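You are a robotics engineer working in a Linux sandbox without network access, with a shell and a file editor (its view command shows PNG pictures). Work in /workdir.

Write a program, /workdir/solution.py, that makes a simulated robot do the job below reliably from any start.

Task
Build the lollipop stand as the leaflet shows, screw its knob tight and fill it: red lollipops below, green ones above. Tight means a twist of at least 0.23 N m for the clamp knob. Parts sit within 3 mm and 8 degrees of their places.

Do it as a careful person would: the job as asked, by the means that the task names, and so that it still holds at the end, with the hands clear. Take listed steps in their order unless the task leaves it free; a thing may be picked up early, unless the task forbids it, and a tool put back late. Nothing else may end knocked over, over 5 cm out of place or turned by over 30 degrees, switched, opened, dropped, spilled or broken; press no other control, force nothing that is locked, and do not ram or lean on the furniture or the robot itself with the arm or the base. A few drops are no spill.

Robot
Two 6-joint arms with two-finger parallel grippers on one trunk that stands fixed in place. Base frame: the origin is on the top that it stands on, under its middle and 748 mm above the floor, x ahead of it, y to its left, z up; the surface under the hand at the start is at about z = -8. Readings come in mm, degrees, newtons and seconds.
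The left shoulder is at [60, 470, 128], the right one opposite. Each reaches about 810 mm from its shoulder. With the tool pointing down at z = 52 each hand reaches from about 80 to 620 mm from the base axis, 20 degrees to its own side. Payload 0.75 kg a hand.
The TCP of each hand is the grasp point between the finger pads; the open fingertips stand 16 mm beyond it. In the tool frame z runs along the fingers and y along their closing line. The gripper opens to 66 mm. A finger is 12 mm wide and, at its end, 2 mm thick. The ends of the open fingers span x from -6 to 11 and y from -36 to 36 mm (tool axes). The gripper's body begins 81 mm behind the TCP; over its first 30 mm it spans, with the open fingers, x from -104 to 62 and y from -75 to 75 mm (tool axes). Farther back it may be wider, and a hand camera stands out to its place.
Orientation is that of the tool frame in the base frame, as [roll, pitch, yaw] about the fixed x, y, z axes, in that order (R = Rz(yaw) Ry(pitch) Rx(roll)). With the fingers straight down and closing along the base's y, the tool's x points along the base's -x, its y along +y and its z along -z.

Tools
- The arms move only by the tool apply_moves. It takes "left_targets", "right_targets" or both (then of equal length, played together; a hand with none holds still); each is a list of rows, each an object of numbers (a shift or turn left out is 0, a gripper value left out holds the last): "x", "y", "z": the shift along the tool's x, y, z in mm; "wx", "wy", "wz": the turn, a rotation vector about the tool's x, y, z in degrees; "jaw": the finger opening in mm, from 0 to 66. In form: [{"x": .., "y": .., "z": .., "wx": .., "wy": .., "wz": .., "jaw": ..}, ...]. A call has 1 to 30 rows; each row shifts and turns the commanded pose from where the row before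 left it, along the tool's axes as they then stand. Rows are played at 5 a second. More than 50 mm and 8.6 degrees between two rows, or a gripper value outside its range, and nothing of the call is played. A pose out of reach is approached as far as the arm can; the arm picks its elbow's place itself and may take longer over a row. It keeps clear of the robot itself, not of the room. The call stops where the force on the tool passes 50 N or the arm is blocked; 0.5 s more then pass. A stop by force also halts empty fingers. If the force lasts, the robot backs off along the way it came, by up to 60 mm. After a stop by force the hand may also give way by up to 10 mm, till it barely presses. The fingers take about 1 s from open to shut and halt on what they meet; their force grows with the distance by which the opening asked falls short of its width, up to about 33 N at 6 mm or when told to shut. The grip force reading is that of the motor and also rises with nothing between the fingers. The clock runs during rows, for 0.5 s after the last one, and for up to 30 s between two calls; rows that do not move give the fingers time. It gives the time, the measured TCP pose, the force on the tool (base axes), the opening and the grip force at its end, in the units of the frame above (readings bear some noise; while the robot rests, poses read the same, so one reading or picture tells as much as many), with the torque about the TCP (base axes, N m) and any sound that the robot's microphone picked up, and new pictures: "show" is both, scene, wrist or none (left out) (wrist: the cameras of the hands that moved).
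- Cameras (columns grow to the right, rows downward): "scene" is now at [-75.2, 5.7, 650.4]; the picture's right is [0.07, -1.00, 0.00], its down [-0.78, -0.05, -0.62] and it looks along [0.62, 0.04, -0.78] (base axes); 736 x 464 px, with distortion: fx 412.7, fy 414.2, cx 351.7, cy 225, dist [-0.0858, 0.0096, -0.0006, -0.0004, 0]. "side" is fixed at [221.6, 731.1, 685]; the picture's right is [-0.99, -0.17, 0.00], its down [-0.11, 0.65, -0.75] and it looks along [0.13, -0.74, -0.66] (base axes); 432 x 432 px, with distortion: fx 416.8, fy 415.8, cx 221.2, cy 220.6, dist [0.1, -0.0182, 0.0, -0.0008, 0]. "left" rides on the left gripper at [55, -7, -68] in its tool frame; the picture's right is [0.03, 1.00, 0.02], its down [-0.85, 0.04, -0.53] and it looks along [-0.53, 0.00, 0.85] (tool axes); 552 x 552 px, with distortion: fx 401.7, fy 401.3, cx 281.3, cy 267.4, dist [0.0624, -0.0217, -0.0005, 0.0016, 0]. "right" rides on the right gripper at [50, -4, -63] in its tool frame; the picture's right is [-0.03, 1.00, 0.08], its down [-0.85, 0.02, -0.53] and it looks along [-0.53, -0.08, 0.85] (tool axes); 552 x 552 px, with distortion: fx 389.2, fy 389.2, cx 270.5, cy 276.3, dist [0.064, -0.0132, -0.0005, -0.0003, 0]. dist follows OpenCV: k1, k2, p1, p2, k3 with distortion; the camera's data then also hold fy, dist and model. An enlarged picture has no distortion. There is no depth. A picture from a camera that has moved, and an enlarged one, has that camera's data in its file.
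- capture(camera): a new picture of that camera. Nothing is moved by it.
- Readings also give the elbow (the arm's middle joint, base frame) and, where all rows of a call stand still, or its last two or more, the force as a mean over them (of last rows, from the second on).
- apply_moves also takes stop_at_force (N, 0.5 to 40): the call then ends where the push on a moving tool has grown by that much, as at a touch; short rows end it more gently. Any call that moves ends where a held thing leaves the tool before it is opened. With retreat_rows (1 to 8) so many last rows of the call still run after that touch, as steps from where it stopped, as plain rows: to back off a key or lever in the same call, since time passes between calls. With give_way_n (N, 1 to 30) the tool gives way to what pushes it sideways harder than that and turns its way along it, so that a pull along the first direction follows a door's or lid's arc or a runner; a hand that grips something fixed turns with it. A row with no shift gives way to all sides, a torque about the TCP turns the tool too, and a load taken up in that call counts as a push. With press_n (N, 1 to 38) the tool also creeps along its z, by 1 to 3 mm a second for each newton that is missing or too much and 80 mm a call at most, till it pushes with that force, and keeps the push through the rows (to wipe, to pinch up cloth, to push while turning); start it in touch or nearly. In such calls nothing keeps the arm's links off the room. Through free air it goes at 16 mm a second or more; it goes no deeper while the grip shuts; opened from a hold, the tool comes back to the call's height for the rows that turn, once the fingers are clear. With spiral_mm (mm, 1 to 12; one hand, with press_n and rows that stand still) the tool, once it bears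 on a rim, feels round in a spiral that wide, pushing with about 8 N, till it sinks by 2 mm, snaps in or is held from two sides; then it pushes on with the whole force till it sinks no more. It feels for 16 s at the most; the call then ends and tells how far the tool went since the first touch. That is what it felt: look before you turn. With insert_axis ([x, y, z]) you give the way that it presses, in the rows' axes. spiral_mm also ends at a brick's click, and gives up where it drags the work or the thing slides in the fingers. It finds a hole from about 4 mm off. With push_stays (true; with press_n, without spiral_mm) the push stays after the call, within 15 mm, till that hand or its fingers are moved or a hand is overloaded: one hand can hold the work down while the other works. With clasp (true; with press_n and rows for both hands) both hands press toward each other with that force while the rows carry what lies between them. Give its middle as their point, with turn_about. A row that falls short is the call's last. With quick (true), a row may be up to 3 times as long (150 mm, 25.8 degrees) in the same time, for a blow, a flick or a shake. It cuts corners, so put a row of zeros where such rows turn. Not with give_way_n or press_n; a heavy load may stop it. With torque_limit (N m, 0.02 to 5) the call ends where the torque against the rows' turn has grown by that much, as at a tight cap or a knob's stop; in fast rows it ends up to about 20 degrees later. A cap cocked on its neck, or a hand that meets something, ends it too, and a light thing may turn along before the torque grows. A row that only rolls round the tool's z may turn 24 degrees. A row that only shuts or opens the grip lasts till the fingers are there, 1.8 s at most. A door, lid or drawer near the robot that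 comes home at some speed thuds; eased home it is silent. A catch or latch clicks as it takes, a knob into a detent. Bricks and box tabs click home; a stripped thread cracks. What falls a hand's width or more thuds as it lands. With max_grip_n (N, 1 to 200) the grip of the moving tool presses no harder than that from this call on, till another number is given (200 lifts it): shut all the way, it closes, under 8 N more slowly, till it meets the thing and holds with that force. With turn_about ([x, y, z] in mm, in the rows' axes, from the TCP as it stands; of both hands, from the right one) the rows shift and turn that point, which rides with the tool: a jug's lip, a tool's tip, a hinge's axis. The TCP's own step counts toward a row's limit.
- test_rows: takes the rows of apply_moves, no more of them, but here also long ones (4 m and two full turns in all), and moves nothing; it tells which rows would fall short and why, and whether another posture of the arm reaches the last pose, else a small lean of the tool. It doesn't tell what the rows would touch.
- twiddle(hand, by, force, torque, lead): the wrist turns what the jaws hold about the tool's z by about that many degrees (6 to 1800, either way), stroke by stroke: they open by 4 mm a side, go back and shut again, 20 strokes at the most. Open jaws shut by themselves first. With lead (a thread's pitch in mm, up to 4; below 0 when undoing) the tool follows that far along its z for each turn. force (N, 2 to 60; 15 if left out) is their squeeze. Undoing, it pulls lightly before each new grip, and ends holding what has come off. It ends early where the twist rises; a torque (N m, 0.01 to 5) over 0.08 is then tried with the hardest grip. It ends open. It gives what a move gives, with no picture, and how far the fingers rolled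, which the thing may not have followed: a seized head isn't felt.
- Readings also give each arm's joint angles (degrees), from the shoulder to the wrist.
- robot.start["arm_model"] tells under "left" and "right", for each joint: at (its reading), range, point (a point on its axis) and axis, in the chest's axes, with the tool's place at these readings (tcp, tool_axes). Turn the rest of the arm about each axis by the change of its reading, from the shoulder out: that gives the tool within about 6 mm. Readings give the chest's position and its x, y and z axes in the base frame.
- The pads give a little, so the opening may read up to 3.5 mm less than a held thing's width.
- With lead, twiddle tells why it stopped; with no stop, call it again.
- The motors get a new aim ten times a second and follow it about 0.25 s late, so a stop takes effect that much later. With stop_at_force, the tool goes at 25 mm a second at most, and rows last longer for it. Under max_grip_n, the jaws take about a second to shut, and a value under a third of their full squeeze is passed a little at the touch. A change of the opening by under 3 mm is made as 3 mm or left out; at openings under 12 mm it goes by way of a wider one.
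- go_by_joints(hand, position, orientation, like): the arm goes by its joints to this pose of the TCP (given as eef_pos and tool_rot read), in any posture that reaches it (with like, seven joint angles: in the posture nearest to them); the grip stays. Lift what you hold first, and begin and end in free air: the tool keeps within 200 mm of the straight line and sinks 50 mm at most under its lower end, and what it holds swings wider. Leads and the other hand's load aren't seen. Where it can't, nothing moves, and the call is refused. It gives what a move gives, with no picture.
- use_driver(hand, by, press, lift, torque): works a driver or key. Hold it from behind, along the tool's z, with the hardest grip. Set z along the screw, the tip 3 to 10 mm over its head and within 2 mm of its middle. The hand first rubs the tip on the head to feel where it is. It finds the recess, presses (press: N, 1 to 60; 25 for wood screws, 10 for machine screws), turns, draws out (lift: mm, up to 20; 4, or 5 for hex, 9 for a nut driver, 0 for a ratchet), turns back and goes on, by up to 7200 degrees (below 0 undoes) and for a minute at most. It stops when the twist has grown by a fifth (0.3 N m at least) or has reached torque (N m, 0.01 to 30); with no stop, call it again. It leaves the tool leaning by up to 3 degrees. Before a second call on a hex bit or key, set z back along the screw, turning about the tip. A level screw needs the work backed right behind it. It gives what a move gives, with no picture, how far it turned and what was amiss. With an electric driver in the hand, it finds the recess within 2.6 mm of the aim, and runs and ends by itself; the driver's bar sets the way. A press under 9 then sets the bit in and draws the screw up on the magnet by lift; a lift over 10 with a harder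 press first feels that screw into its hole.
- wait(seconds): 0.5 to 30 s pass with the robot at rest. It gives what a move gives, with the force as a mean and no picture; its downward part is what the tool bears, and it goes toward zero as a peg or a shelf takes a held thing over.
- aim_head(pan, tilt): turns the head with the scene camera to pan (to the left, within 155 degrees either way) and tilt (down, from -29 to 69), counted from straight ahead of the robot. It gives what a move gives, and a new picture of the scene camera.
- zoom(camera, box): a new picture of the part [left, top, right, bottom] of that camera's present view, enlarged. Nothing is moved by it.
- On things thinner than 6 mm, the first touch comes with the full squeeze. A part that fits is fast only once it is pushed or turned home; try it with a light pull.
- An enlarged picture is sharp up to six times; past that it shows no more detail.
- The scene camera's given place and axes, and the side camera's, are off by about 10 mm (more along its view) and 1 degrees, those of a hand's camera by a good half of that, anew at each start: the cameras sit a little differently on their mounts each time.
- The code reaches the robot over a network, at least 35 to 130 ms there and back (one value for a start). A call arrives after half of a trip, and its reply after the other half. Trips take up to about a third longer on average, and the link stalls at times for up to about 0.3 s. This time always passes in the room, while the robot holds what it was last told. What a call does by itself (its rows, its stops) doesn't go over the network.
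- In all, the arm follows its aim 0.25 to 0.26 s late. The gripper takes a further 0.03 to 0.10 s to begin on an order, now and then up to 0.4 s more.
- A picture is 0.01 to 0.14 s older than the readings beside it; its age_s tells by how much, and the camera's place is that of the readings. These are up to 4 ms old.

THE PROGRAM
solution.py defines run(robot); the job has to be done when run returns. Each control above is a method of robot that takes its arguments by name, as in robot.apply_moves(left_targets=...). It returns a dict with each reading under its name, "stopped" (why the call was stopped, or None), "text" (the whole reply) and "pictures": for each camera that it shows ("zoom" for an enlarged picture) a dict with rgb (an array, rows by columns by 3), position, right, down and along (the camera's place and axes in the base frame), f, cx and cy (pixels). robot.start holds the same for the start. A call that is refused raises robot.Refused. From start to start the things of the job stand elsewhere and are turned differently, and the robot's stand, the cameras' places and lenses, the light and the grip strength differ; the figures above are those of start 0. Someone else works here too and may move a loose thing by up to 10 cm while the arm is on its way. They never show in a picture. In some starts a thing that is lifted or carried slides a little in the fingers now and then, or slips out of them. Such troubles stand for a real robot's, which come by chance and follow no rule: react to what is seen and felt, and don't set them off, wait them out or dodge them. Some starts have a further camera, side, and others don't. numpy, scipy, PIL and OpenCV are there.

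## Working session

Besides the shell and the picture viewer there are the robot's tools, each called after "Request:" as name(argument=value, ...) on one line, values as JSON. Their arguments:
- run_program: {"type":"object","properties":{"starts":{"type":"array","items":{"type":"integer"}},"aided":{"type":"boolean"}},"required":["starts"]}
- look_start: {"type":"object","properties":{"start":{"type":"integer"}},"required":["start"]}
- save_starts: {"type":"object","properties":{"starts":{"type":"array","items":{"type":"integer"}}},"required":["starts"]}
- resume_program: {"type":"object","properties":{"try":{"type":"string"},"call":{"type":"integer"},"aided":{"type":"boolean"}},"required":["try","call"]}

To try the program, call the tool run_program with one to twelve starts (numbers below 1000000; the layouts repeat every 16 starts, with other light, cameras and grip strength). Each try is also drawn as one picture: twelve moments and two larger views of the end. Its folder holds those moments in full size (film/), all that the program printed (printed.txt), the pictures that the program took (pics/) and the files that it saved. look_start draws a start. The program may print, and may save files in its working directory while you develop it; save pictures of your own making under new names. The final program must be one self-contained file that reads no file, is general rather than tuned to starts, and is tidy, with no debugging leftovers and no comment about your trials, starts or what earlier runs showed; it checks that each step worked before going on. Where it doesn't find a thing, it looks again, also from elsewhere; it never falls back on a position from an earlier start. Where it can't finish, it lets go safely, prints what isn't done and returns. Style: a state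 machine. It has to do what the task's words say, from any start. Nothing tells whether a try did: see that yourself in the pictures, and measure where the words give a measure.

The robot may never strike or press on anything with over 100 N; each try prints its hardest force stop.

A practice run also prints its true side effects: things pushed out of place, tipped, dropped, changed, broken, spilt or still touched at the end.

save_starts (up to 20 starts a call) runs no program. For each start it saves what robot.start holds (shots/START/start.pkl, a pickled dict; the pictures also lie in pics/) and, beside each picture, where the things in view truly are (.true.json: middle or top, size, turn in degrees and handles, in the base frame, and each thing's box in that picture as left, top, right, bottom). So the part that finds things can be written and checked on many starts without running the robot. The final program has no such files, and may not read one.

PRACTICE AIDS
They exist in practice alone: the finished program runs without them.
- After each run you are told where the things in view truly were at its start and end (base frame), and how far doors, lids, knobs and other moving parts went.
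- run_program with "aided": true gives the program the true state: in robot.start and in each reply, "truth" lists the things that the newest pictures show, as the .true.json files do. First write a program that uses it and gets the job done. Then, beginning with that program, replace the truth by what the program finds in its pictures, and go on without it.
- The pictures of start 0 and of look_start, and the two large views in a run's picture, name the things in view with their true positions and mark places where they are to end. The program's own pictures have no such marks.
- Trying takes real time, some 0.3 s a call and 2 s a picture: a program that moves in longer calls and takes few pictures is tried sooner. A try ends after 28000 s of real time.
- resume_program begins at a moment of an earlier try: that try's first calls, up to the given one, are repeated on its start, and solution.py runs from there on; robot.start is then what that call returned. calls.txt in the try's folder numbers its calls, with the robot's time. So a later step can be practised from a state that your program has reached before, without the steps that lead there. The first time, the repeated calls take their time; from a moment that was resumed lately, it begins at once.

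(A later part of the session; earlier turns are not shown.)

```bash
cd /workdir/dev; cat src/90_job.py | tail -n +421; cat src/80_planner.py
```

```text
            poses = [nudged(load, np.r_[radius * math.cos(phase), radius * math.sin(phase), 0,
                                        0, 0, twist * math.sin(phase)]) @ inv(arm.hold)
                     for phase in np.arange(0, 361, 45) * DEG]
            path = [arm.reach(pose, -3 * DEG) for pose in (goal, *poses, goal)]
            arm.follow([joints for joints in path if joints is not None], GENTLE)
            trace("stirred", radius, arm.tool[:3, 3] - goal[:3, 3])  # DEV
        return arm.tool[2, 3] - goal[2, 3] < lag

    def again(self, why):
        """Lifts the load off its seat for another try."""
        print(f"The {self.thing.kind} {why}.")
        seat = self.leave.site.seat
        rise = seat.depth + HOVER - off_seat(self.arm.carried()[0], seat)[2]
        self.arm.slide(shift(rise * Z) @ self.arm.tool)
        return self.replan

    def let_go(self):
        arm = self.arm
        arm.load.pose = arm.carried()[0].pose
        self.rig.things.append(arm.load)
        arm.load = None
        arm.grip(self.leave.opening)
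        self.rig.withdraw(arm)

    def open_up(self, arm):
        """Frees a hand that holds on to something or is near things."""
        if not arm.load and arm.reply[arm.side + "_finger_force"] > 3:
            arm.grip(arm.opening + 12)
        self.rig.withdraw(arm)

    def free_hands(self):
        for arm in sorted(self.rig.arms, key=lambda arm: -arm.tool[2, 3]):
            self.open_up(arm)


def run(robot):
    robot = Recorder(robot)  # DEV
    Job(robot).run()
# ---------------------------------------------------------------------------- planning

BACK = 55.0     # length of the straight way on which open fingers come and go
HOVER = 20.0    # how far over the post or socket a load is looked at

# Where on its axis a thing is gripped, how wide it is there, how far beyond the TCP that is, and
# the tool's headings and tilts to try as it rests on the table, in degrees.  Only a kind's first grip serves for mounting.
Grip = namedtuple("Grip", "height width bite headings tilts")
GRIPS = {
    "large tier": [Grip(18, 30.2, 8, range(0, 90, 15), (35, 28, 42, 15, 0))],
    "small tier": [Grip(18, 30.2, 7, (45, 30, 60, 0), (0, 15, 30, 42))],
    "sleeve": [Grip(27, 27.0, 5, [0], (0, 15, 30, 45, 60, 90))],
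    "knob": [Grip(14, 29.6, 6, [0], (0, 15, 30, 45, 60, 90, 135))],
    **dict.fromkeys(LOLLIPOPS, [
        Grip(0, 2 * HEAD, 9, (0, 18, -18, 36, -36), (38, 28, 47, 60, 81, 15, 0, -15, -30, -45, -60)),
        Grip(-30, 3.4, 11.5, [0], (0, -15, -30, 20)), Grip(-45, 3.4, 11.5, [0], (0, -25, 25))]),
}
SOCKET_GRIP = Grip(18, 12.4, 9, (0, 25, -25, 50, -50), (45, 35, 55))

# A grasp is an arm, the thing's pose in its tool frame, and the width between its fingers.
Grasp = namedtuple("Grasp", "arm hold width")
# A seat is a place in the frame of the part that bears it, and how deep a thing goes in there.
Seat = namedtuple("Seat", "bearer place depth")
# A site is a thing's pose, and the shifts that lead from it into free air.
Site = namedtuple("Site", "pose way seat", defaults=[None])
# A move takes or leaves a thing at a site.
Move = namedtuple("Move", "cost grasp site tool opening")


def grasps(thing, grip, arms, place=0 * Z):
    """The ways to hold the thing with a grip on its axis or at a place beside it."""
    axes = shift(-thing.place) @ thing.pose @ turn(Z * math.atan2(place[1], place[0]))
    if thing.kind in LOLLIPOPS:
        axes = axes @ turn(-Y * LYING)
    for tilt, heading, flip in itertools.product(grip.tilts, grip.headings, (0, math.pi)):
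        tool = (shift(thing.outward(place + grip.height * Z)) @ axes @ turn(Z * heading * DEG)
                @ turn(Y * (180 + tilt) * DEG) @ turn(Z * flip) @ shift(-grip.bite * Z))
        for arm in arms:
            yield Grasp(arm, inv(tool) @ thing.pose, grip.width * thing.scale)


def free_seats(kind, stand):
    """Where on the stand a thing of that kind belongs."""
    if kind in STACK:
        return [Seat(stand[0], STACK[kind] * Z, (POST - STACK[kind]) * stand[0].scale)]
    tier = next(part for part in stand if part.kind == BEARERS[kind])
    seats = [Seat(tier, place + (DISC + STICK) * Z, (SOCKET - DISC) * tier.scale)
             for place in SOCKETS[tier.kind]]
    return [seat for seat in seats
            if all(norm(part.place - seated(seat)[:3, 3]) > HEAD for part in stand)]


def seated(seat):
    return seat.bearer.pose @ shift(seat.place * seat.bearer.scale)


def cheapest(moves):
    return min(filter(None, moves), key=lambda move: move.cost, default=None)


def tightness(room, enough):
    return max(1 - room / enough, 0) ** 2


class Planner:
    """Finds how one thing can be taken, and how it can be brought to a seat or laid down."""

    def __init__(self, rig, thing, seats=(), more=()):
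        self.rig, self.thing = rig, thing
        self.others = [other for other in (*rig.room[1:], *rig.things, *more) if other is not thing]
        self.obstacles = {arm: Crowd(self.others + rig.other(arm).bodies(PARKED))
                          for arm in rig.arms}
        self.grasps = [grasp for grip in GRIPS[thing.kind] for grasp in grasps(thing, grip, rig.arms)]
        self.goals = [Site(seated(seat), [(seat.depth + HOVER) * Z], seat) for seat in seats]
        self.mounts = {}

    def rate(self, grasp, site):
        """The move at the site with that grasp, or None if the arm cannot make it."""
        arm, tool, path = grasp.arm, site.pose @ inv(grasp.hold), []
        if tool[2, 2] > 0:
            return None
        for step in (0 * Z, -BACK * tool[:3, 2], *site.way, site.way[-1] / 2):
            path.append(arm.reach(shift(step) @ tool, 2 * DEG))
            if path[-1] is None or abs(path[-1] - path[0]).max() > 50 * DEG:
                return None
        strain = 0.7 * tightness(min(map(arm.leeway, path)), 14 * DEG)
        strain += 0.5 * sum(norm((tool - old)[:3] / (0.5, 0.5, 0.5, 12)) < 1 for old in self.rig.tried)
        beneath, moves = Crowd([self.thing.at(site.pose), self.rig.table]), []
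        for spare, cost in ((18, strain), (9, strain + 0.15)):
            hand = Crowd(arm.bodies(path[0], grasp.width + spare)[:4], -BACK * tool[:3, 2])
            own = hand.gap(beneath, 3)
            room = hand.gap(self.obstacles[arm], 7) if own > 0.2 else 0
            if room > 0.2:
                cost += 0.4 * tightness(own, 3) + tightness(room, 7)
                moves.append(Move(cost, grasp, site, tool, grasp.width + spare))
            if room == 7:
                break
        if not moves:
            return None
        *limbs, upper_arm = arm.bodies(path[0], grasp.width)
        room = Crowd(limbs[:4]).gap(Crowd([upper_arm]), 7)
        for a, b in zip([0 * Z, *site.way], site.way):
            swept = Crowd([limb.at(shift(a) @ limb.pose) for limb in limbs], b - a)
            room = swept.gap(self.obstacles[arm], room)
        move = cheapest(moves)
        return move._replace(cost=move.cost + tightness(room, 7)) if room > 0.2 else None

    def best(self, grasp, sites):
        """The cheapest move at any of the sites, with the thing turned about its axis at will."""
        best, spins = None, range(0, 360, 90 if self.thing.kind in SOCKETS else 15)
        for spin, site in itertools.product(spins, sites):
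            turned = site._replace(pose=site.pose @ turn(Z * spin * DEG))
            best = cheapest([best, self.rate(grasp, turned)])
            if best and best.cost < 0.05:
                break
        return best

    def mount(self, grasp):
        """The move that brings the thing to a seat with that grasp, or None."""
        serves = grasp.width == self.grasps[0].width
        screws = self.thing.kind != "knob" or grasp.hold[2, 2] < -0.999
        if id(grasp) not in self.mounts:
            self.mounts[id(grasp)] = self.best(grasp, self.goals) if serves and screws else None
        return self.mounts[id(grasp)]

    def options(self, site):
        """The moves that take the thing at the site, and the cheapest pair that mounts it."""
        takes, best, least = [], None, math.inf
        for grasp in self.grasps:
            if take := self.best(grasp, [site]):
                takes.append(take)
                mount = take.cost < least and self.mount(grasp)
                if mount and take.cost + mount.cost < least:
                    best, least = (take, mount), take.cost + mount.cost
            if least < 0.25:
                break
        return sorted(takes, key=lambda take: take.cost - take.grasp.width / 80), best, least

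    def steadying(self, arm):
        """The move by which the arm holds the thing, a tier, by a socket, or None."""
        return cheapest(self.rate(grasp, Site(self.thing.pose, [0 * Z]))
                        for place in SOCKETS[self.thing.kind]
                        for grasp in grasps(self.thing, SOCKET_GRIP, [arm], place))

    def way_out(self):
        """Straight up, or first out from under whatever is not to be moved."""
        fixed = Crowd([other for other in self.others if other.kind not in LOLLIPOPS])
        for length, heading in itertools.product((0, 15, 30, 45, 60, 80), range(0, 360, 30)):
            aside = put(turn(Z * heading * DEG), length * X)
            raised = self.thing.at(shift(aside + 6 * Z) @ self.thing.pose)
            if Crowd([raised], 45 * Z).gap(fixed, 5) > (4 if length else 0.01):
                return [aside + Z, aside + 50 * Z] if length else [50 * Z]
        return [50 * Z]

    def spots(self, slant=0, count=400):
        """Sites on the table with free room round them, first near its middle.

        A lollipop may be off its lying pose by up to that slant, and then topples a little."""
        others, kind = Crowd(self.others), self.thing.kind
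        for ease in np.linspace(0, 1, count):
            tip = 0 if self.thing.axis[2] > -0.5 else 90 * DEG
            if kind in LOLLIPOPS:
                tip = LYING + slant * RANDOM.uniform(-0.5, 1)
            place = [250, 0, 0] + RANDOM.uniform(-1, 1, 3) * (130 + 40 * ease, 200 + 200 * ease, 0)
            pose = turn(Z * RANDOM.uniform(0, 2 * math.pi)) @ turn(Y * tip)
            body = resting(self.thing.at(shift(place) @ pose), self.rig.level + 1.5)
            room = 55 - 35 * ease
            if Crowd([body], 200 * Z).gap(others, room) >= room:
                yield Site(body.pose, [40 * Z])

    def lay(self, grasp):
        """A move that lays the thing down as it is held, or None."""
        sites = itertools.chain(*(self.spots(slant * DEG, 200) for slant in (0, 30, 80)))
        return cheapest(itertools.islice(filter(None, (self.best(grasp, [site]) for site in sites)), 6))

    def plan(self):
        """A move that takes the thing and one that mounts it or lays it down better, or None."""
        takes, direct, cost = self.options(Site(self.thing.pose, self.way_out()))
        best, least, tried = direct, cost - 0.5, 0
        for site in self.spots():
            if not takes or least < takes[0].cost + 0.3 + 0.05 * tried:
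                break
            for take in (takes[0], takes[RANDOM.integers(len(takes))]):
                if lay := self.best(take.grasp, [site]):
                    onward = min(self.options(site)[2], 3) if self.goals else 0
                    if take.cost + lay.cost + onward < least:
                        best, least = (take, lay), take.cost + lay.cost + onward
                    tried += 1
                    break
            tried += 0.25
        if takes and not best and (lay := self.lay(takes[0].grasp)):
            best = takes[0], lay
        trace("plan", self.thing.kind, "takes", len(takes), "direct", cost, "tried", tried, *([*[(m.grasp.arm.side, round(m.cost, 2), m.site.pose[:3, 3].round(), m.tool[:3, 2]) for m in best], "axis", best[0].grasp.hold[:3, 2], "width", best[0].grasp.width, "way", *best[0].site.way] if best else []))  # DEV
        return best
```

```bash
cd /workdir/dev; cat src/30_arm.py src/50_rig.py
```

```text
# -------------------------------------------------------------------------------- arms

UPPER_ARM = np.array([59.55, 0, 300])
FOREARM, HAND = 300.0, 199.7
LOWEST = np.array([-120, -75, 20, -170, 14, -170]) * DEG
HIGHEST = np.array([120, 66, 170, 170, 122, 170]) * DEG
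PARKED = np.array([0, -25, 90, 0, 100, 0]) * DEG
SAG = np.array([0, 0.145, 0.11, 0.53, 0.16, 1.0]) * DEG     # for each N m of weight
DRAG = np.array([0, 0.085, 0.062, 0.05, 0.06, 0]) * DEG     # by friction, for each N m
PLAY = 0.14 * DEG                                           # by friction, with no weight
FAST, SLOW, GENTLE = 36.0, 9.0, 3.0                         # mm a row


class Arm:
    """One arm.  Its joint angles and poses are the true ones, as far as calibration knows."""

    def __init__(self, robot, side):
        self.robot, self.side = robot, side
        self.nominal = shift([60, 470 if side == "left" else -470, 127.9])
        self.shoulder = self.nominal    # the readings keep to the nominal one
        self.signs = np.array([-1, 1, 1, -1, 1, -1]) if side == "left" else np.ones(6)
        self.error = np.zeros(6)        # true joint angles less those read
        self.trim = np.zeros(6)         # what the motors have lately fallen short by
        self.command = None             # the pose the motors aim at, where that is known
        self.load = self.hold = None    # the body in the fingers, and its pose in the tool frame
        self.note(robot.start)
        self.lens = Picture(robot.start["pictures"][side])
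        self.camera = inv(self.tool) @ self.lens.pose

    def note(self, reply):
        pose = shift(reply[self.side + "_eef_pos"])
        pose[:3, :3] = Rotation.from_euler("xyz", reply[self.side + "_tool_rot"], True).as_matrix()
        self.read = np.delete(reply[self.side + "_joint angles"], 2) * self.signs * DEG
        finer = self.solve(self.shoulder @ inv(self.nominal) @ pose)
        if finer is not None and abs(finer - self.read).max() < DEG:
            self.read = finer
        self.opening = reply[self.side + "_grip_width"]
        self.reply = reply

    @property
    def joints(self):
        return self.read + self.error

    @property
    def tool(self):
        return self.tool_at(self.joints)

    def frames(self, joints):
        """The pose of the link behind each joint."""
        frames, pose = [], self.shoulder
        steps = (0, 0, UPPER_ARM, FOREARM * Z, 0, 0)
        for step, axis, value in zip(steps, (Z, Y, Y, Z, Y, Z), joints):
            link = turn(axis * value)
            link[:3, 3] = step
            pose = pose @ link
            frames.append(pose)
        return frames

    def tool_at(self, joints):
        return self.frames(joints)[5] @ shift(HAND * Z)

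    def solve(self, pose):
        pose = inv(self.shoulder) @ pose
        wrist = pose[:3, 3] - HAND * pose[:3, 2]
        upper, crook = norm(UPPER_ARM), math.atan2(UPPER_ARM[0], UPPER_ARM[2])
        cosine = (wrist @ wrist - upper ** 2 - FOREARM ** 2) / (2 * upper * FOREARM)
        if abs(cosine) > 1:
            return None
        waist, bend = math.atan2(wrist[1], wrist[0]), math.acos(cosine)
        lean = (math.atan2(math.hypot(wrist[0], wrist[1]), wrist[2])
                - math.atan2(FOREARM * math.sin(bend), upper + FOREARM * cosine))
        rest = turn(-Y * (lean + bend)) @ turn(-Z * waist) @ pose
        return np.array([waist, lean - crook, bend + crook, math.atan2(rest[1, 2], rest[0, 2]),
                         math.atan2(math.hypot(rest[0, 2], rest[1, 2]), rest[2, 2]),
                         math.atan2(rest[2, 1], -rest[2, 0])])

    def leeway(self, joints):
        """How far the nearest joint limit is."""
        return min((joints - self.error - LOWEST).min(), (HIGHEST - joints + self.error).min())

    def reach(self, pose, leeway=0.0):
        """The joint angles for a tool pose, or None."""
        joints = self.solve(pose)
        return None if joints is None or self.leeway(joints) < leeway else joints

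    def bodies(self, joints=None, opening=None):
        """The hand, its fingers and camera, the forearm and the upper arm."""
        frames = self.frames(self.joints if joints is None else joints)
        tool = frames[5] @ shift(HAND * Z)
        half = Y * (self.opening if opening is None else opening) / 2
        return [Body("left finger", tool @ shift(half)), Body("right finger", tool @ shift(-half)),
                Body("hand", tool), Body("camera", tool @ self.camera),
                Body("forearm", frames[2]), Body("upper arm", frames[1])]

    def carried(self, joints=None):
        """The load as a list of bodies."""
        tool = self.tool if joints is None else self.tool_at(joints)
        return [self.load.at(tool @ self.hold)] if self.load else []

    def weight(self, joints):
        """The torque of the arm's own weight at each joint, in N m."""
        frames = self.frames(joints)
        masses = ((1, 0.79, (22, 0, 207)), (2, 0.32, (0, 0, 106)), (3, 0.41, (0, 0, -49)),
                  (4, 0.115, (0, 0, 47)), (5, 0.84, (-17, 0, 102)))
        torques = []
        for joint, (frame, axis) in enumerate(zip(frames, (2, 1, 1, 2, 1, 2))):
            lever = sum(mass * (put(frames[link], np.array(middle)) - frame[:3, 3])
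                        for link, mass, middle in masses if link >= joint)
            torques.append(9.81e-3 * (frame[1, axis] * lever[0] - frame[0, axis] * lever[1]))
        return np.array(torques)

    def play(self, rows, **options):
        """Plays rows.  After a stop it is no longer known where the motors aim."""
        for first in range(0, len(rows), 30):
            targets = {self.side + "_targets": rows[first:first + 30]}
            self.note(self.robot.apply_moves(**targets, **options))
            if self.reply["stopped"] or "out of reach" in self.reply["text"]:
                self.command = None
                why = self.reply["stopped"] or "a pose is out of its reach"
                raise Setback(f"the {self.side} arm stopped: {why}")

    def allows(self, path):
        """Whether the robot's own check lets the arm go through the joint angles."""
        lengths = np.cumsum([0, *norm(np.diff(path, axis=0), axis=1)])
        stations = np.array([np.interp(np.linspace(0, lengths[-1], 30), lengths, column)
                             for column in np.transpose(path)]).T
        rows, _ = rows_through(self.command, [self.aim(joints) for joints in stations])
        reply = self.robot.test_rows(**{self.side + "_targets": rows})
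        trace("  oracle", reply["text"][-220:]) if "fall short" in reply["text"] else 0  # DEV
        return "fall short" not in reply["text"]

    def anchor(self):
        """In free air: makes the motors aim at a known pose, where the arm is."""
        self.trim = np.zeros(6)
        aim = self.aim(self.joints)
        pose = self.nominal @ inv(self.shoulder) @ aim
        turns = Rotation.from_matrix(pose[:3, :3]).as_euler("xyz", True)
        self.note(self.robot.go_by_joints(
            hand=self.side, position=pose[:3, 3].tolist(), orientation=turns.tolist(),
            like=np.insert(self.read * self.signs / DEG, 2, 0).tolist()))
        self.command = aim

    def follow(self, path, speed, **options):
        """Goes through the joint angles, leading each joint by its sag and its friction."""
        dense = np.vstack([np.linspace(a, b, math.ceil(abs(b - a).max() / (3 * DEG)), False)
                           for a, b in zip(path, path[1:])] + [path[-1]])
        poses = [self.tool_at(joints) for joints in dense]
        lengths = [max(norm(b[:3, 3] - a[:3, 3]), 230 * norm(b[:3, :3] - a[:3, :3]), 250 * swing)
                   for a, b, swing in zip(poses, poses[1:], abs(np.diff(dense, axis=0)).max(1))]
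        lengths = np.cumsum([0] + lengths)
        count = math.ceil(lengths[-1] / speed) + 2
        strides = np.cumsum([min(k + 1, count - k, 3) for k in range(count)])
        stations = np.array([np.interp(strides / strides[-1] * lengths[-1], lengths, column)
                             for column in dense.T]).T
        ways = np.clip(np.diff(stations, axis=0, prepend=dense[:1]) / (0.01 * DEG), -1, 1)
        known = self.command is not None
        aims = [self.command if known else self.aim(self.joints)]
        for joints, way in zip(stations, ways):
            aims += poses_between(aims[-1], self.aim(joints, way), 48, 8.4 * DEG)
        rows, aim = rows_through(aims[0], aims[1:])
        self.play(rows + [{"x": 0}], **options)
        self.command = aim if known else None

    def aim(self, joints, way=0):
        """The pose that the motors must aim at for the joints to get there, each going its way."""
        weight = self.weight(joints)
        lead = self.trim - SAG * weight + (PLAY + DRAG * abs(weight)) * way
        return self.tool_at(joints - self.error + lead)

    def line(self, start, goal, leeway=-3 * DEG):
        """Joint angles along the straight way between two tool poses, or None."""
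        path = [self.reach(pose, leeway) for pose in (start, *poses_between(start, goal, 8, 4 * DEG))]
        if any(joints is None for joints in path) or abs(np.diff(path, axis=0)).max() > 25 * DEG:
            return None
        return path

    def slide(self, goal, speed=SLOW, **options):
        """Goes straight to a tool pose."""
        path = self.line(self.tool, goal)
        if path is None:
            raise Setback(f"the {self.side} arm cannot go straight there")
        self.follow(path, speed, **options)
        return path[-1]

    def settle(self, goal, speed=SLOW):
        """Goes straight to a tool pose in free air, and learns what it falls short by."""
        wanted = self.slide(goal, speed)
        self.trim = np.clip(self.trim + 0.7 * (wanted - self.joints), -1.5 * DEG, 1.5 * DEG)

    def arrive(self, goal, back, tolerance):
        """Comes to a tool pose from the way back, and again till it meets it."""
        self.settle(shift(10 * back) @ goal)
        for limit in (tolerance, tolerance, 1.5 * tolerance, 3.5):
            self.settle(goal, GENTLE)
            miss = self.tool[:3, 3] - goal[:3, 3]
            trace("  arrive", miss, turn_of(self.tool @ inv(goal)) / DEG)  # DEV
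            if norm(miss - 0.5 * (miss @ back) * back) < limit:
                return
            self.slide(shift(8 * back) @ goal)
        raise Setback(f"the {self.side} hand does not get to its place")

    def grip(self, opening, **options):
        self.play([{"jaw": float(np.clip(opening, 0, 66))}], **options)

    def holds(self, width):
        return width - 5 < self.opening < width + 2.5

    def roll(self, turned):
        """Turns the last joint alone."""
        rows, self.command = rows_through(self.command, [self.command @ turn(Z * turned)])
        self.play(rows)

    @property
    def twist(self):
        """The torque against a roll to the right, with the wrist's own friction, in N m."""
        return -self.tool_at(self.read)[:3, 2] @ self.reply[self.side + "_ft_torque"]


def poses_between(start, goal, stride, swing):
    """Poses along the straight way after the start, no farther apart than stride and swing."""
    step = np.r_[goal[:3, 3] - start[:3, 3], turn_of(goal @ inv(start))]
    count = math.ceil(max(norm(step[:3]) / stride, norm(step[3:]) / swing, 1))
    return [nudged(start, step * (k + 1) / count) for k in range(count)]


def rows_through(aim, poses):
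    """Rows from the aim through the poses, rounded as the robot rounds them, and their end."""
    rows = []
    for pose in poses:
        move = inv(aim) @ pose
        step, swing = move[:3, 3].round(1), (turn_of(move) / DEG).round(2)
        aim = aim @ shift(step) @ turn(swing * DEG)
        rows.append(dict(zip(("x", "y", "z", "wx", "wy", "wz"), np.r_[step, swing].tolist())))
    return rows, aim


# ------------------------------------------------------------------- the robot as a whole

BERTH = 10.0    # kept free, beyond the margins, on the way through the air


class Rig:
    """Both arms and the cameras, and the bodies that the arms must keep clear of."""

    def __init__(self, robot):
        self.robot = robot
        self.arms = [Arm(robot, "left"), Arm(robot, "right")]
        self.table = Body("table", shift(-6 * Z))
        self.room = [self.table, Body("room", np.eye(4))]
        self.room += [Body("mount", arm.shoulder) for arm in self.arms]
        self.things = []
        self.tried = []     # tool poses at which a grip has been tried
        self.head = Picture(robot.aim_head(pan=0, tilt=60)["pictures"]["scene"])

    @property
    def level(self):
        """The height of the table's top."""
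        return self.table.place[2]

    def other(self, arm):
        return self.arms[arm is self.arms[0]]

    def nearest(self, place):
        return min(self.arms, key=lambda arm: norm(arm.shoulder[:3, 3] - place))

    def obstacles(self, arm, more=()):
        other = self.other(arm)
        return Crowd([*self.room, *self.things, *other.bodies(), *other.carried(), *more])

    def clearance(self, arm, joints, obstacles, enough=BERTH):
        """The free room round the arm and its load, toward the room and its own upper arm."""
        *moving, forearm, upper_arm = arm.bodies(joints)
        hand = Crowd(moving + arm.carried(joints))
        enough = hand.gap(Crowd([upper_arm]), hand.gap(obstacles, enough))
        return Crowd([forearm]).gap(obstacles, enough)

    def routes(self, arm, goal):
        """Lists of joint angles that lead the arm to the goal clear of everything."""
        obstacles, start = self.obstacles(arm), arm.joints
        ends = [(end, self.clearance(arm, end, obstacles) - 1) for end in (start, goal)]
        if ends[1][1] < -2:
            return

        def free(a, b):
            stations = np.linspace(a, b, math.ceil(norm(b - a) / (2 * DEG)) + 2)
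            for joints in RANDOM.permutation(stations):
                wanted = min(BERTH, *(room + 0.4 * norm(joints - end) / DEG for end, room in ends))
                if self.clearance(arm, joints, obstacles) < wanted:
                    return False
            return True

        def raised(joints, noise):
            """Joint angles with the hand higher and drawn in toward the shoulder."""
            via = joints + RANDOM.normal(size=6) * noise
            via[1:3] += RANDOM.uniform(0.1, 1) * (PARKED - joints)[1:3] * RANDOM.uniform(0.5, 1, 2)
            via[1] -= RANDOM.uniform(0, 15) * DEG
            return np.clip(via, LOWEST + arm.error, HIGHEST + arm.error)

        if free(start, goal):
            yield [start, goal]
        firsts, seconds = [start], [goal]
        for noise in np.linspace(0, 30 * DEG, 100):
            if free(start, first := raised(start, noise)):
                firsts.append(first)
                if free(first, goal):
                    yield [start, first, goal]
            if free(second := raised(goal, noise), goal):
                seconds.append(second)
                if free(start, second):
                    yield [start, second, goal]
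            if min(len(firsts), len(seconds)) > 1 and free(firsts[-1], seconds[-1]):
                yield [start, firsts[-1], seconds[-1], goal]

    def travel(self, arm, goal):
        if abs(goal - arm.joints).max() < 0.7 * DEG:
            return
        if arm.command is None:
            arm.anchor()
        path = next(filter(arm.allows, itertools.islice(self.routes(arm, goal), 12)), None)
        if path is None:
            raise Setback(f"no free way for the {arm.side} arm")
        arm.trim = np.zeros(6)
        for leg in zip(path, path[1:]):
            arm.follow(leg, FAST)

    def withdraw(self, arm):
        """Draws a hand out into free air: a load straight up, empty fingers backward."""
        way, obstacles = Z if arm.load else -arm.tool[:3, 2], self.obstacles(arm)
        goal, widest = None, self.clearance(arm, arm.joints, obstacles)
        for length in range(10, 170, 10):
            pose = shift(length * way) @ arm.tool
            joints = arm.reach(pose, -2 * DEG)
            if joints is None or widest >= BERTH:
                break
            room = self.clearance(arm, joints, obstacles)
            if room > widest:
                goal, widest = pose, room
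            elif room < min(widest - 1, 1):
                break
        if goal is not None:
            arm.slide(goal)

    def park(self):
        for arm in sorted(self.arms, key=lambda arm: -arm.tool[2, 3]):
            self.travel(arm, PARKED)

    def developed(self, data, arm):
        """A picture just taken by a hand's camera or, with no arm, by the head's."""
        screens = arm.bodies()[:2] if arm else []
        screens += [body for other in self.arms if other is not arm for body in other.bodies()]
        return Picture(data, arm.tool @ arm.camera if arm else self.head.pose, screens, arm)

    def picture(self, arm=None):
        name = arm.side if arm else "scene"
        return self.developed(self.robot.capture(camera=name)["pictures"][name], arm)

    def close_up(self, place, radius, arm=None):
        """A new, enlarged picture of a ball round the place."""
        lens = arm.lens if arm else self.head
        ways = unit(np.array(list(itertools.product((-1, 0, 1), repeat=3))))
        pixels = lens.pixels(place + radius * ways, arm.tool @ arm.camera if arm else None)
        low = np.clip(pixels.min(0), 0, lens.size - 40).astype(int)
        high = np.clip(pixels.max(0) + 1, low + 40, lens.size).astype(int)
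        reply = self.robot.zoom(camera=arm.side if arm else "scene", box=low.tolist() + high.tolist())
        return self.developed(reply["pictures"]["zoom"], arm)

    def viewpoint(self, arm, points, ranges, slopes, eyes=(), more=(), subject=None, count=25):
        """Free joint angles from which the arm's camera sees the points well, with a rating.

        The view should cross those from the other eyes, and keep clear of more bodies."""
        obstacles = self.obstacles(arm, more)
        things = [thing for thing in self.things if thing.kind != "headroom" and thing is not subject]
        screens = Crowd([*things, *self.other(arm).bodies(), *more])
        middle, options = points.mean(0), []
        for _ in range(60 * count):
            slope, heading = RANDOM.uniform(*slopes) * DEG, RANDOM.uniform(0, 2 * math.pi)
            sight = put(turn(Z * heading) @ turn(Y * slope), X)
            eye = middle - RANDOM.uniform(*ranges) * sight
            camera = pointing(eye, sight) @ turn(Z * RANDOM.uniform(0, 2 * math.pi))
            camera = camera @ turn(-X * RANDOM.uniform(0, 18) * DEG)
            joints = arm.reach(camera @ inv(arm.camera), 3 * DEG)
            if joints is None or self.clearance(arm, joints, obstacles, 2 * BERTH) < 2 * BERTH:
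                continue
            seen = arm.lens.covers(points, 25, camera) & ~screens.hides(eye, points)
            seen &= ~Crowd(arm.bodies(joints)[:2]).hides(eye, points, 2)
            effort = 0.04 * abs(joints - arm.joints).max()
            crossing = min([0.8] + [norm(np.cross(sight, unit(middle - other))) for other in eyes])
            options.append((seen.mean() - (0.8 - crossing) - effort, joints))
            if len(options) == count:
                break
        return max(options, key=lambda option: option[0], default=(-math.inf, None))
```

```bash
cd /workdir/dev; cat src/70_survey.py
```

```text
# ---------------------------------------------------------------- what lies on the table

LOLLIPOPS = ("red", "green")

# How a thing shows from above: the colour, half length and radius of its patch, and the height
# on its axis of the patch's middle.  Then the share of its outline that must fit, and the ways
# it can rest: how far it is tipped, and which headings to try, in degrees.
Look = namedtuple("Look", "kind colour length radius middle enough rests")
LOOKS = [
    Look("large tier", "yellow", 0, 75, 4, 0.35, {0: range(0, 90, 10), 180: [0, 30, 60]}),
    Look("foot", "red", 0, 61, 9, 0.3, {0: [0, 30, 60]}),
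    Look("small tier", "blue", 0, 45, 5, 0.35, {0: range(0, 90, 15), 180: [0, 30, 60]}),
    Look("holder", "wood", 82, 22, 7, 0.3, {0: [0], 90: [0, 180]}),
    Look("sleeve", "dark", 0, 7.5, SLEEVE, 0.5, {0: [0]}),
    Look("knob", "dark", 0, 17, 13, 0.48, {0: [0], 180: [0], 90: range(0, 360, 30)}),
    Look("sleeve", "odd", 7, 14, SLEEVE / 2, 0.5, {90: range(60, 121, 20)}),
]
CELL = 2.5
GRID = np.stack(np.meshgrid(np.arange(-60, 740, CELL), np.arange(-640, 640, CELL), [0]), -1)[:, :, 0]


def colour_map(picture, colour, height, known):
    """Where the colour shows on a level plane, leaving out what the known bodies cover."""
    rgb = picture.colours(GRID + height * Z) + 5
    covered = np.zeros(picture.size[::-1], np.uint8)
    for corners in known.corners + picture.screens.corners:
        if put(inv(picture.pose), corners)[:, 2].min() > 5:
            outline = cv2.convexHull(picture.pixels(corners).round().astype(np.int32))
            cv2.fillConvexPoly(covered, outline, 1)
    covered = cv2.remap(covered, picture.pixels(GRID + height * Z).astype(np.float32), None,
                        cv2.INTER_NEAREST, borderValue=1)
    free = cv2.dilate(covered, np.ones((3, 3))) == 0
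    if colour in ("red", "yellow", "blue"):
        return is_colour(rgb, colour) & free
    plain = is_colour(rgb, "metal") & free
    if not plain.any():
        return plain
    balanced = 128 * rgb / np.median(rgb[plain], axis=0)
    if colour == "wood":
        return is_colour(balanced, "wood") & free
    smooth = np.where(plain[..., None], np.minimum(balanced, 255), 128).astype(np.uint8)
    contrast = np.log(balanced / (cv2.medianBlur(smooth, 27) + 1))
    if colour == "dark":
        return np.clip(-contrast.mean(2) / 0.7, -0.3, 1) * plain
    return np.minimum(norm(contrast, axis=2) / 0.3, 1) * plain


def patches(shown, look, count):
    """The poses on the grid at which the map looks most like the thing's patch."""
    half = math.ceil((look.length + 1.6 * look.radius) / CELL)
    x, y = np.meshgrid(*[np.arange(-half, half + 1) * CELL] * 2)
    headings = np.arange(0, 180, 6 if look.length else 180) * DEG
    matches = []
    for heading in headings:
        c, s = math.cos(heading), math.sin(heading)
        out = np.hypot(np.maximum(abs(c * x + s * y) - look.length, 0), c * y - s * x) / look.radius
        inside, ring = out < 1, (out > 1.15) & (out < 1.6)
        kernel = inside / inside.sum() - ring / ring.sum()
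        matches.append(cv2.filter2D(shown.astype(np.float32), -1, kernel))
    best, which = np.max(matches, 0), np.argmax(matches, 0)
    for _ in range(count):
        cell = np.unravel_index(best.argmax(), best.shape)
        if best[cell] < 0.15:
            return
        trace("patch", look.colour, GRID[cell], best[cell]) if VERBOSE else 0  # DEV
        yield shift(GRID[cell]) @ turn(Z * headings[which[cell]])
        best[norm(GRID - GRID[cell], axis=2) < look.length + 1.5 * look.radius] = 0


def resting(body, level):
    """The body lowered or raised till it rests on the table."""
    return body.at(shift(Z * (level - Crowd([body]).low[:, 2].min())) @ body.pose)


def guesses_at(look, patch, picture, level, scale):
    """The ways in which a thing could rest so as to make that patch in the picture."""
    bearing = picture.bearings(picture.pixels(patch[:3, 3] + (level + look.middle) * Z))
    for tip, headings in look.rests.items():
        for heading in headings:
            pose = patch @ turn(Z * heading * DEG) @ turn(X * tip * DEG)
            body = resting(Body(look.kind, pose, scale), level)
            middle = body.outward(look.middle * Z)
            yield body.at(shift(picture.on_level(bearing, middle[2]) - middle) @ body.pose)


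def extent(body):
    """The middle and the radius of a ball round the body."""
    corners = np.vstack(Crowd([body]).corners)
    middle = (corners.min(0) + corners.max(0)) / 2
    return middle, norm(corners - middle, axis=1).max()


def landmarks(body, count=16):
    """A few points on the upper side of the body, to be kept in view."""
    points = body.rim(body.place + 900 * Z + X)
    return points[np.linspace(0, len(points) - 1, count).astype(int)] + 2 * Z


class Survey:
    """Keeps rig.things true to what the cameras see.  Those in stand are built in."""

    def __init__(self, rig):
        self.rig, self.stand, self.scale = rig, [], None
        self.before = None      # the head's picture at the last survey
        self.inspected = []     # finds that were looked at closely
        self.phantoms = []      # those of them that were not borne out
        self.unsearched = []    # what is left of the present search

    def loose(self, *kinds):
        return [thing for thing in self.rig.things if thing.kind in kinds and thing not in self.stand]

    def built(self, kind):
        return [thing for thing in self.stand if thing.kind == kind]

    def around(self, *but):
        return Crowd([thing for thing in self.rig.things if thing not in but])

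    def burdens(self, thing):
        """The lollipops that lie or lean on the thing, and what a large tier would cover."""
        rising = Crowd([thing.at(shift(6 * Z) @ thing.pose)], 40 * Z)
        found = self.near(rising, LOLLIPOPS, 0.01)
        if thing.kind == "large tier":
            found += self.near(Crowd([thing.at(self.stand[0].pose)], POST * Z), [*STACK, *LOLLIPOPS], 15)
        return [other for other in found if other is not thing]

    def near(self, crowd, kinds, gap):
        """The loose things of those kinds within that gap of the crowd."""
        return [thing for thing in self.loose(*kinds) if crowd.gap(Crowd([thing]), gap) < gap]

    def forget(self, thing):
        for group in (self.rig.things, self.stand):
            if thing in group:
                group.remove(thing)

    def find_leaflet(self, album):
        """Finds the leaflet's board in the head's picture, and then in the hands' as well."""
        picture, nothing = self.rig.picture(), Crowd([])
        poses = [shift([x, y, self.rig.level]) @ turn(Z * heading * DEG) for x in range(440, 700, 40)
                 for y in range(-300, 301, 60) for heading in (-24, -8, 8, 24)]
        fits = sorted((fit(Body("leaflet", pose), [picture], nothing, (15, 20, 0), 5 * Z, 0.04)
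                       for pose in poses), key=lambda result: -result[1])
        rim = landmarks(fits[0][0], 40)
        pictures = [picture, *sorted(album, key=lambda seen: -seen.shows(rim, nothing).sum())[:8]]
        board, _ = best_fit([board for board, _ in fits[:20]], pictures, nothing, (5, 8, 0), Z, 0.03)
        for doubt in (4, 2, 1):
            board, share = fit(board, pictures, nothing, (2 * doubt, 2 * doubt, 0.3),
                               0.5 * doubt * Z, 0.006 * doubt)
        trace("leaflet", board.place, board.scale, share)  # DEV
        self.rig.things.append(board)

    def find(self, look, picture, level):
        """The best fit of a thing that rests at that level, or None."""
        rig, around = self.rig, self.around()
        known = Crowd(rig.things + rig.room[1:])
        shown = colour_map(picture, look.colour, level + look.middle, known)
        grow, best = 0 if self.scale else 0.05, (None, look.enough)
        for patch in patches(shown, look, 4):
            if not self.may_lie_at(look.kind, patch[:3, 3]):
                continue
            middle = patch[:3, 3] + (level + look.middle) * Z
            close = [rig.close_up(middle, look.length + look.radius + 45, picture.arm)]
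            guesses = guesses_at(look, patch, picture, level, self.scale or 1)
            body, _ = best_fit(guesses, close, around, (4, 4, 0), 5 * Z, grow)
            result = fit(body, close, around, (1, 1, 0.5), 2 * Z, grow / 5)
            trace("find", look.kind, result[0].place, result[0].axis, result[0].scale, result[1])  # DEV
            best = max(best, result, key=lambda result: result[1])
            if best[1] > look.enough + 0.12:
                break
        return best[0]

    def add_parts(self, picture, looks):
        for look in looks:
            known = sum(thing.kind == look.kind for thing in self.rig.things)
            for _ in range(known, 2 if look.kind == "holder" else 1):
                if body := self.find(look, picture, self.rig.level):
                    self.scale = body.scale
                    self.rig.things.append(body)

    def add_lollipops(self, picture):
        """Adds each new head at the lowest place in its line of sight where there is room."""
        rig = self.rig
        height = rig.level + HEAD * self.scale
        for colour in LOLLIPOPS:
            for bearing in find_heads(picture, colour, height + 10, 0.3):
                heads = [thing.place for thing in rig.things if thing.kind == colour]
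                if any(norm(np.cross(put(inv(picture.pose), head), bearing)) < HEAD for head in heads):
                    continue
                around, fixed = self.around(), self.around(*self.loose(*LOLLIPOPS))
                places = picture.on_level(bearing, height + np.arange(0, 125, 3)[:, None])
                places = places[~fixed.hides(picture.eye, places + 9 * Z)]
                heads = (Body(colour + " head", shift(place), self.scale) for place in places)
                head = next((head for head in heads if has_room(head, fixed, 0.75)), None)
                if head is None or not self.may_lie_at(colour, head.place):
                    continue
                body, share = fit_lollipop([Body(colour, head.pose, self.scale)],
                                           [rig.close_up(head.place, 80, picture.arm)],
                                           around, (2, 2, 0.5), self.stick_ways)
                trace("find", colour, body.place, body.axis, share)  # DEV
                if share > 0.36:
                    rig.things.append(body)

    def renew_lollipops(self, pictures, middle, reach):
        """Replaces the lollipops round the middle by those that several pictures agree on."""
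        rig, radius, old = self.rig, HEAD * self.scale, self.loose(*LOLLIPOPS)
        fixed = [thing for thing in rig.things if thing not in old]
        steps = np.arange(-reach, reach, 3.5)
        layer = middle * (1, 1, 0) + np.stack(np.meshgrid(steps, steps, 0), -1).reshape(-1, 3)
        layers = [layer + z * Z for z in np.arange(rig.level + radius, middle[2] + 75, 3.5)]
        heads, new = [], []
        for colour in LOLLIPOPS:
            heads += crossed_heads(colour, self.scale, layers, pictures, fixed + heads)
        for lollipop in old:
            votes = [head_votes(lollipop.kind, radius, lollipop.place[None], picture,
                                Crowd(fixed + heads), Crowd(heads)) for picture in pictures]
            if sum(votes) < -0.3 or any(norm(head.place - lollipop.place) < 1.6 * radius for head in heads):
                self.forget(lollipop)
        for head in heads:
            guess = Body(head.kind.split()[0], head.pose, self.scale)
            around = Crowd(fixed + [other for other in heads if other is not head])
            new.append(fit_lollipop([guess], pictures, around, 2, self.stick_ways)[0])
        rig.things += new
        return new

    def stick_ways(self, head):
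        """The ways in which a stick can point from the head without going into the table."""
        ways = all_ways()
        return ways[head[2] + ways[:, 2] * STICK * self.scale > self.rig.level - 1]

    def add_all(self, picture):
        """Adds what the picture shows and is not yet known, the plainest things first."""
        self.add_parts(picture, [look for look in LOOKS if look.colour in COLOURS])
        if self.scale:
            self.add_lollipops(picture)
            self.add_parts(picture, [look for look in LOOKS if look.colour not in COLOURS])

    def update(self):
        """With the arms parked: drops the things that have moved, and finds what is missing."""
        picture = self.rig.picture()
        for thing in self.loose(*(look.kind for look in LOOKS), *LOLLIPOPS):
            if self.before and has_moved(thing, self.before, picture):
                self.forget(thing)
        self.before = picture
        if self.stand:
            self.follow_stand(picture)
        for lollipop in self.built("red") + self.built("green"):
            points = lollipop.place + 6 * all_ways(40)
            if (picture.shows(points, self.around(lollipop)).all()
                    and not is_colour(picture.colours(points[None]), lollipop.kind).any()):
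                self.forget(lollipop)
        self.add_all(picture)

    def search(self, kind):
        """Looks all over the table with the hands' cameras, till a thing of that kind shows."""
        rig = self.rig
        self.unsearched = self.unsearched or self.hiding_places()
        while self.unsearched:
            place, radius, slopes = self.unsearched.pop(0)
            arm = rig.nearest(place)
            rig.travel(rig.other(arm), PARKED)
            points = place + 20 * Z + all_ways(20) * (radius, radius, 0)
            _, joints = rig.viewpoint(arm, points, (280, 420), slopes)
            if joints is not None:
                rig.travel(arm, joints)
                self.add_all(rig.picture(arm))
            if self.loose(kind):
                return True
        self.phantoms = []
        return False

    def hiding_places(self):
        """Patches of the table to look at, each with its radius and the slopes of the view."""
        nooks = [foot.outward(65 * way) for foot in self.stand[:1] for way in (X, Y, -X, -Y)]
        nooks += [board.outward([90, y, 0]) for board in self.loose("leaflet") for y in (-200, 200)]
        plains = [np.array([x, y, self.rig.level]) for x in (450, 600, 280, 100)
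                  for y in (480, 290, 100, -100, -290, -480)]
        return [(place, 20, (20, 40)) for place in nooks] + [(place, 70, (45, 88)) for place in plains]

    def follow_stand(self, picture):
        """Finds the stand again, wherever it has been pushed or turned."""
        rig, foot = self.rig, self.stand[0]
        if self.fit_stand([rig.close_up(foot.outward(70 * Z), 120)], [foot.pose]):
            return
        marker = (self.built("large tier") or [foot])[0]
        look = next(look for look in LOOKS if look.kind == marker.kind)
        shown = colour_map(picture, look.colour, marker.place[2] + look.middle, Crowd([]))
        for patch in patches(shown, look, 2):
            pose = shift(rig.level * Z) @ patch
            poses = [pose @ turn(Z * heading * DEG) for heading in range(0, 360, 15)]
            if self.fit_stand([rig.close_up(put(pose, 70 * Z), 140)], poses, 8):
                return
        raise Setback("the stand is not to be seen upright")

    def frame(self, *hidden_by):
        """The foot and the tiers on it as one body, and the crowd of all that may hide it."""
        parts = [part for part in self.stand if part.kind in ("foot", *SOCKETS)]
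        return joined(parts), Crowd([*hidden_by, *(set(self.rig.things) - set(parts))])

    def fit_stand(self, pictures, poses, slide=3, hidden_by=()):
        """Moves the stand's model to its best fit near those poses, if there is a good one."""
        frame, around = self.frame(*hidden_by)
        found, share = best_fit([frame.at(pose) for pose in poses], pictures, around,
                                (slide, slide, 0), 3 * Z)
        trace("stand", found.place - frame.place, turn_of(found.pose @ inv(frame.pose))[2] / DEG, share)  # DEV
        if share < 0.35:
            return False
        for part in self.stand:
            part.pose = found.pose @ inv(frame.pose) @ part.pose
        for colour, kind in BEARERS.items():
            for tier in self.built(kind):
                found, _ = fit(tier, pictures, self.around(tier), 0, 3 * Z)
                for part in (*self.built(colour), tier):
                    part.pose = found.pose @ inv(tier.pose) @ part.pose
        return True

    def on_stand(self, pictures, thing):
        """The pictures centred on the stand, whose heading they then correct."""
        pictures = centred(pictures, *self.frame(thing), 2, 2 * Z)
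        if not self.fit_stand(pictures, [self.stand[0].pose], 0.2, [thing]):
            raise Setback("the stand is no longer where it was")
        return pictures

    def views(self, arm, thing, points, pictures, ball, slopes, more=(), least=0):
        """The pictures, with at least so many more from the arm, till two cross at the points."""
        around, middle = self.around(thing), points.mean(0)
        for taken in range(2):
            eyes = [seen.eye for seen in pictures if seen.shows(points, around).mean() > 0.55]
            if taken >= least and views_cross(eyes, middle):
                break
            rating, joints = self.rig.viewpoint(arm, points, (170, 300), slopes, eyes, more, thing)
            trace("view", arm.side, len(eyes), rating)  # DEV
            if rating < 0.5:
                _, joints = self.rig.viewpoint(arm, points, (170, 480), (10, 85), eyes, more, thing, 60)
            if joints is None:
                raise Setback(f"the {arm.side} hand finds no place to look from")
            self.rig.travel(arm, joints)
            pictures = pictures + [self.rig.close_up(*ball, arm)]
        return pictures

    def refit(self, thing, pictures):
        """The thing fitted anew, and the share that fits.  A stick may have swung far."""
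        around = self.around(thing)
        swing = 0 if thing.kind == "knob" else 2.5      # black on black, its tilt does not show
        near = fit(thing, pictures, around, 2.5, swing)
        if thing.kind in LOLLIPOPS:
            ways = all_ways()[angle(all_ways(), -thing.axis) < 60 * DEG]
            far = fit_lollipop([thing], pictures, around, 3, lambda head: ways)
        else:
            far = fit(thing, pictures, around, 5, 3 * swing)
        trace("  refit", near[1], far[1])  # DEV
        found, share = far if far[1] > near[1] + 0.04 else near
        if thing.kind not in SOCKETS:
            found.pose = shift(found.place - thing.place) @ swung(thing.pose, found.axis)
        return found, share

    def inspect(self, thing):
        """Looks at a loose thing from several sides.  Gives it as it truly lies, or None."""
        rig, (middle, radius) = self.rig, extent(thing)
        arm = rig.nearest(thing.place)
        rig.travel(rig.other(arm), PARKED)
        self.inspected.append(copy.copy(thing))
        ball = (thing.place, 90) if thing.kind in LOLLIPOPS else (middle, radius + 35)
        pictures, found = [rig.close_up(*ball)], thing
        if thing.kind in LOLLIPOPS:
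            for least in (2, 1):
                pictures = self.views(arm, thing, landmarks(thing), pictures, ball, (35, 85), (), least)
                alike = [new for new in self.renew_lollipops(pictures, thing.place, 60) if new.kind == thing.kind]
                if found := min(alike, key=lambda new: norm(new.place - thing.place), default=None):
                    break
        else:
            pictures = self.views(arm, thing, landmarks(thing), pictures, ball, (35, 85))
            thing.pose = fit(thing, pictures, self.around(thing), (2, 2, 0), 3 * Z)[0].pose
            self.renew_lollipops(pictures, middle, radius + 15)
        if found and self.confirm(found, pictures):
            return found
        show("phantom", pictures, [thing], ball)  # DEV
        self.forget(found or thing)
        self.phantoms.append(thing)
        return None

    def confirm(self, thing, pictures):
        """Fits how the thing is turned, with each view centred on it.  Tells whether it fits."""
        around = self.around(thing)
        pictures = centred(pictures, thing, around, 1)
        headings = range(0, 90, 10) if thing.kind == "foot" else [0]
        guesses = [thing.at(thing.pose @ turn(Z * heading * DEG)) for heading in headings]
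        found, share = best_fit(guesses, pictures, around, (0.3, 0.3, 0),
                                1 if thing.kind in LOLLIPOPS else 3 * Z)
        trace("inspect", thing.kind, found.place, found.place - self.inspected[-1].place, found.axis, angle(found.axis, self.inspected[-1].axis) / DEG, turn_of(found.pose)[2] / DEG, len(pictures), share)  # DEV
        show("inspect", pictures, [found] + [o for o in self.rig.things if o is not thing], (extent(found)[0], extent(found)[1] + 15))  # DEV
        thing.pose = found.pose
        return share > 0.35 and any(picture.arm for picture in pictures)

    def visits(self, thing):
        """How often the thing has been inspected where it lies."""
        return sum(other.kind == thing.kind and norm(other.place - thing.place) < 18
                   for other in self.inspected)

    def may_lie_at(self, kind, place):
        """Whether the place is over the table, and no find there has turned out to be false."""
        on_table = -60 < place[0] < 780 and abs(place[1]) < 660
        return on_table and not any(kind == other.kind and norm((place - other.place)[:2]) < 15
                                    for other in self.phantoms)


def has_moved(thing, before, now):
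    """Whether two pictures from one place differ along the thing's outline."""
    points = thing.rim(now.eye)
    change = np.log((now.colours(points[None]) + 15) / (before.colours(points[None]) + 15))
    lighting = np.median(np.log((now.rgb[::8, ::8] + 15.0) / (before.rgb[::8, ::8] + 15.0)), axis=(0, 1))
    return (norm(change - lighting, axis=2) > 0.3).mean() > 0.1
```

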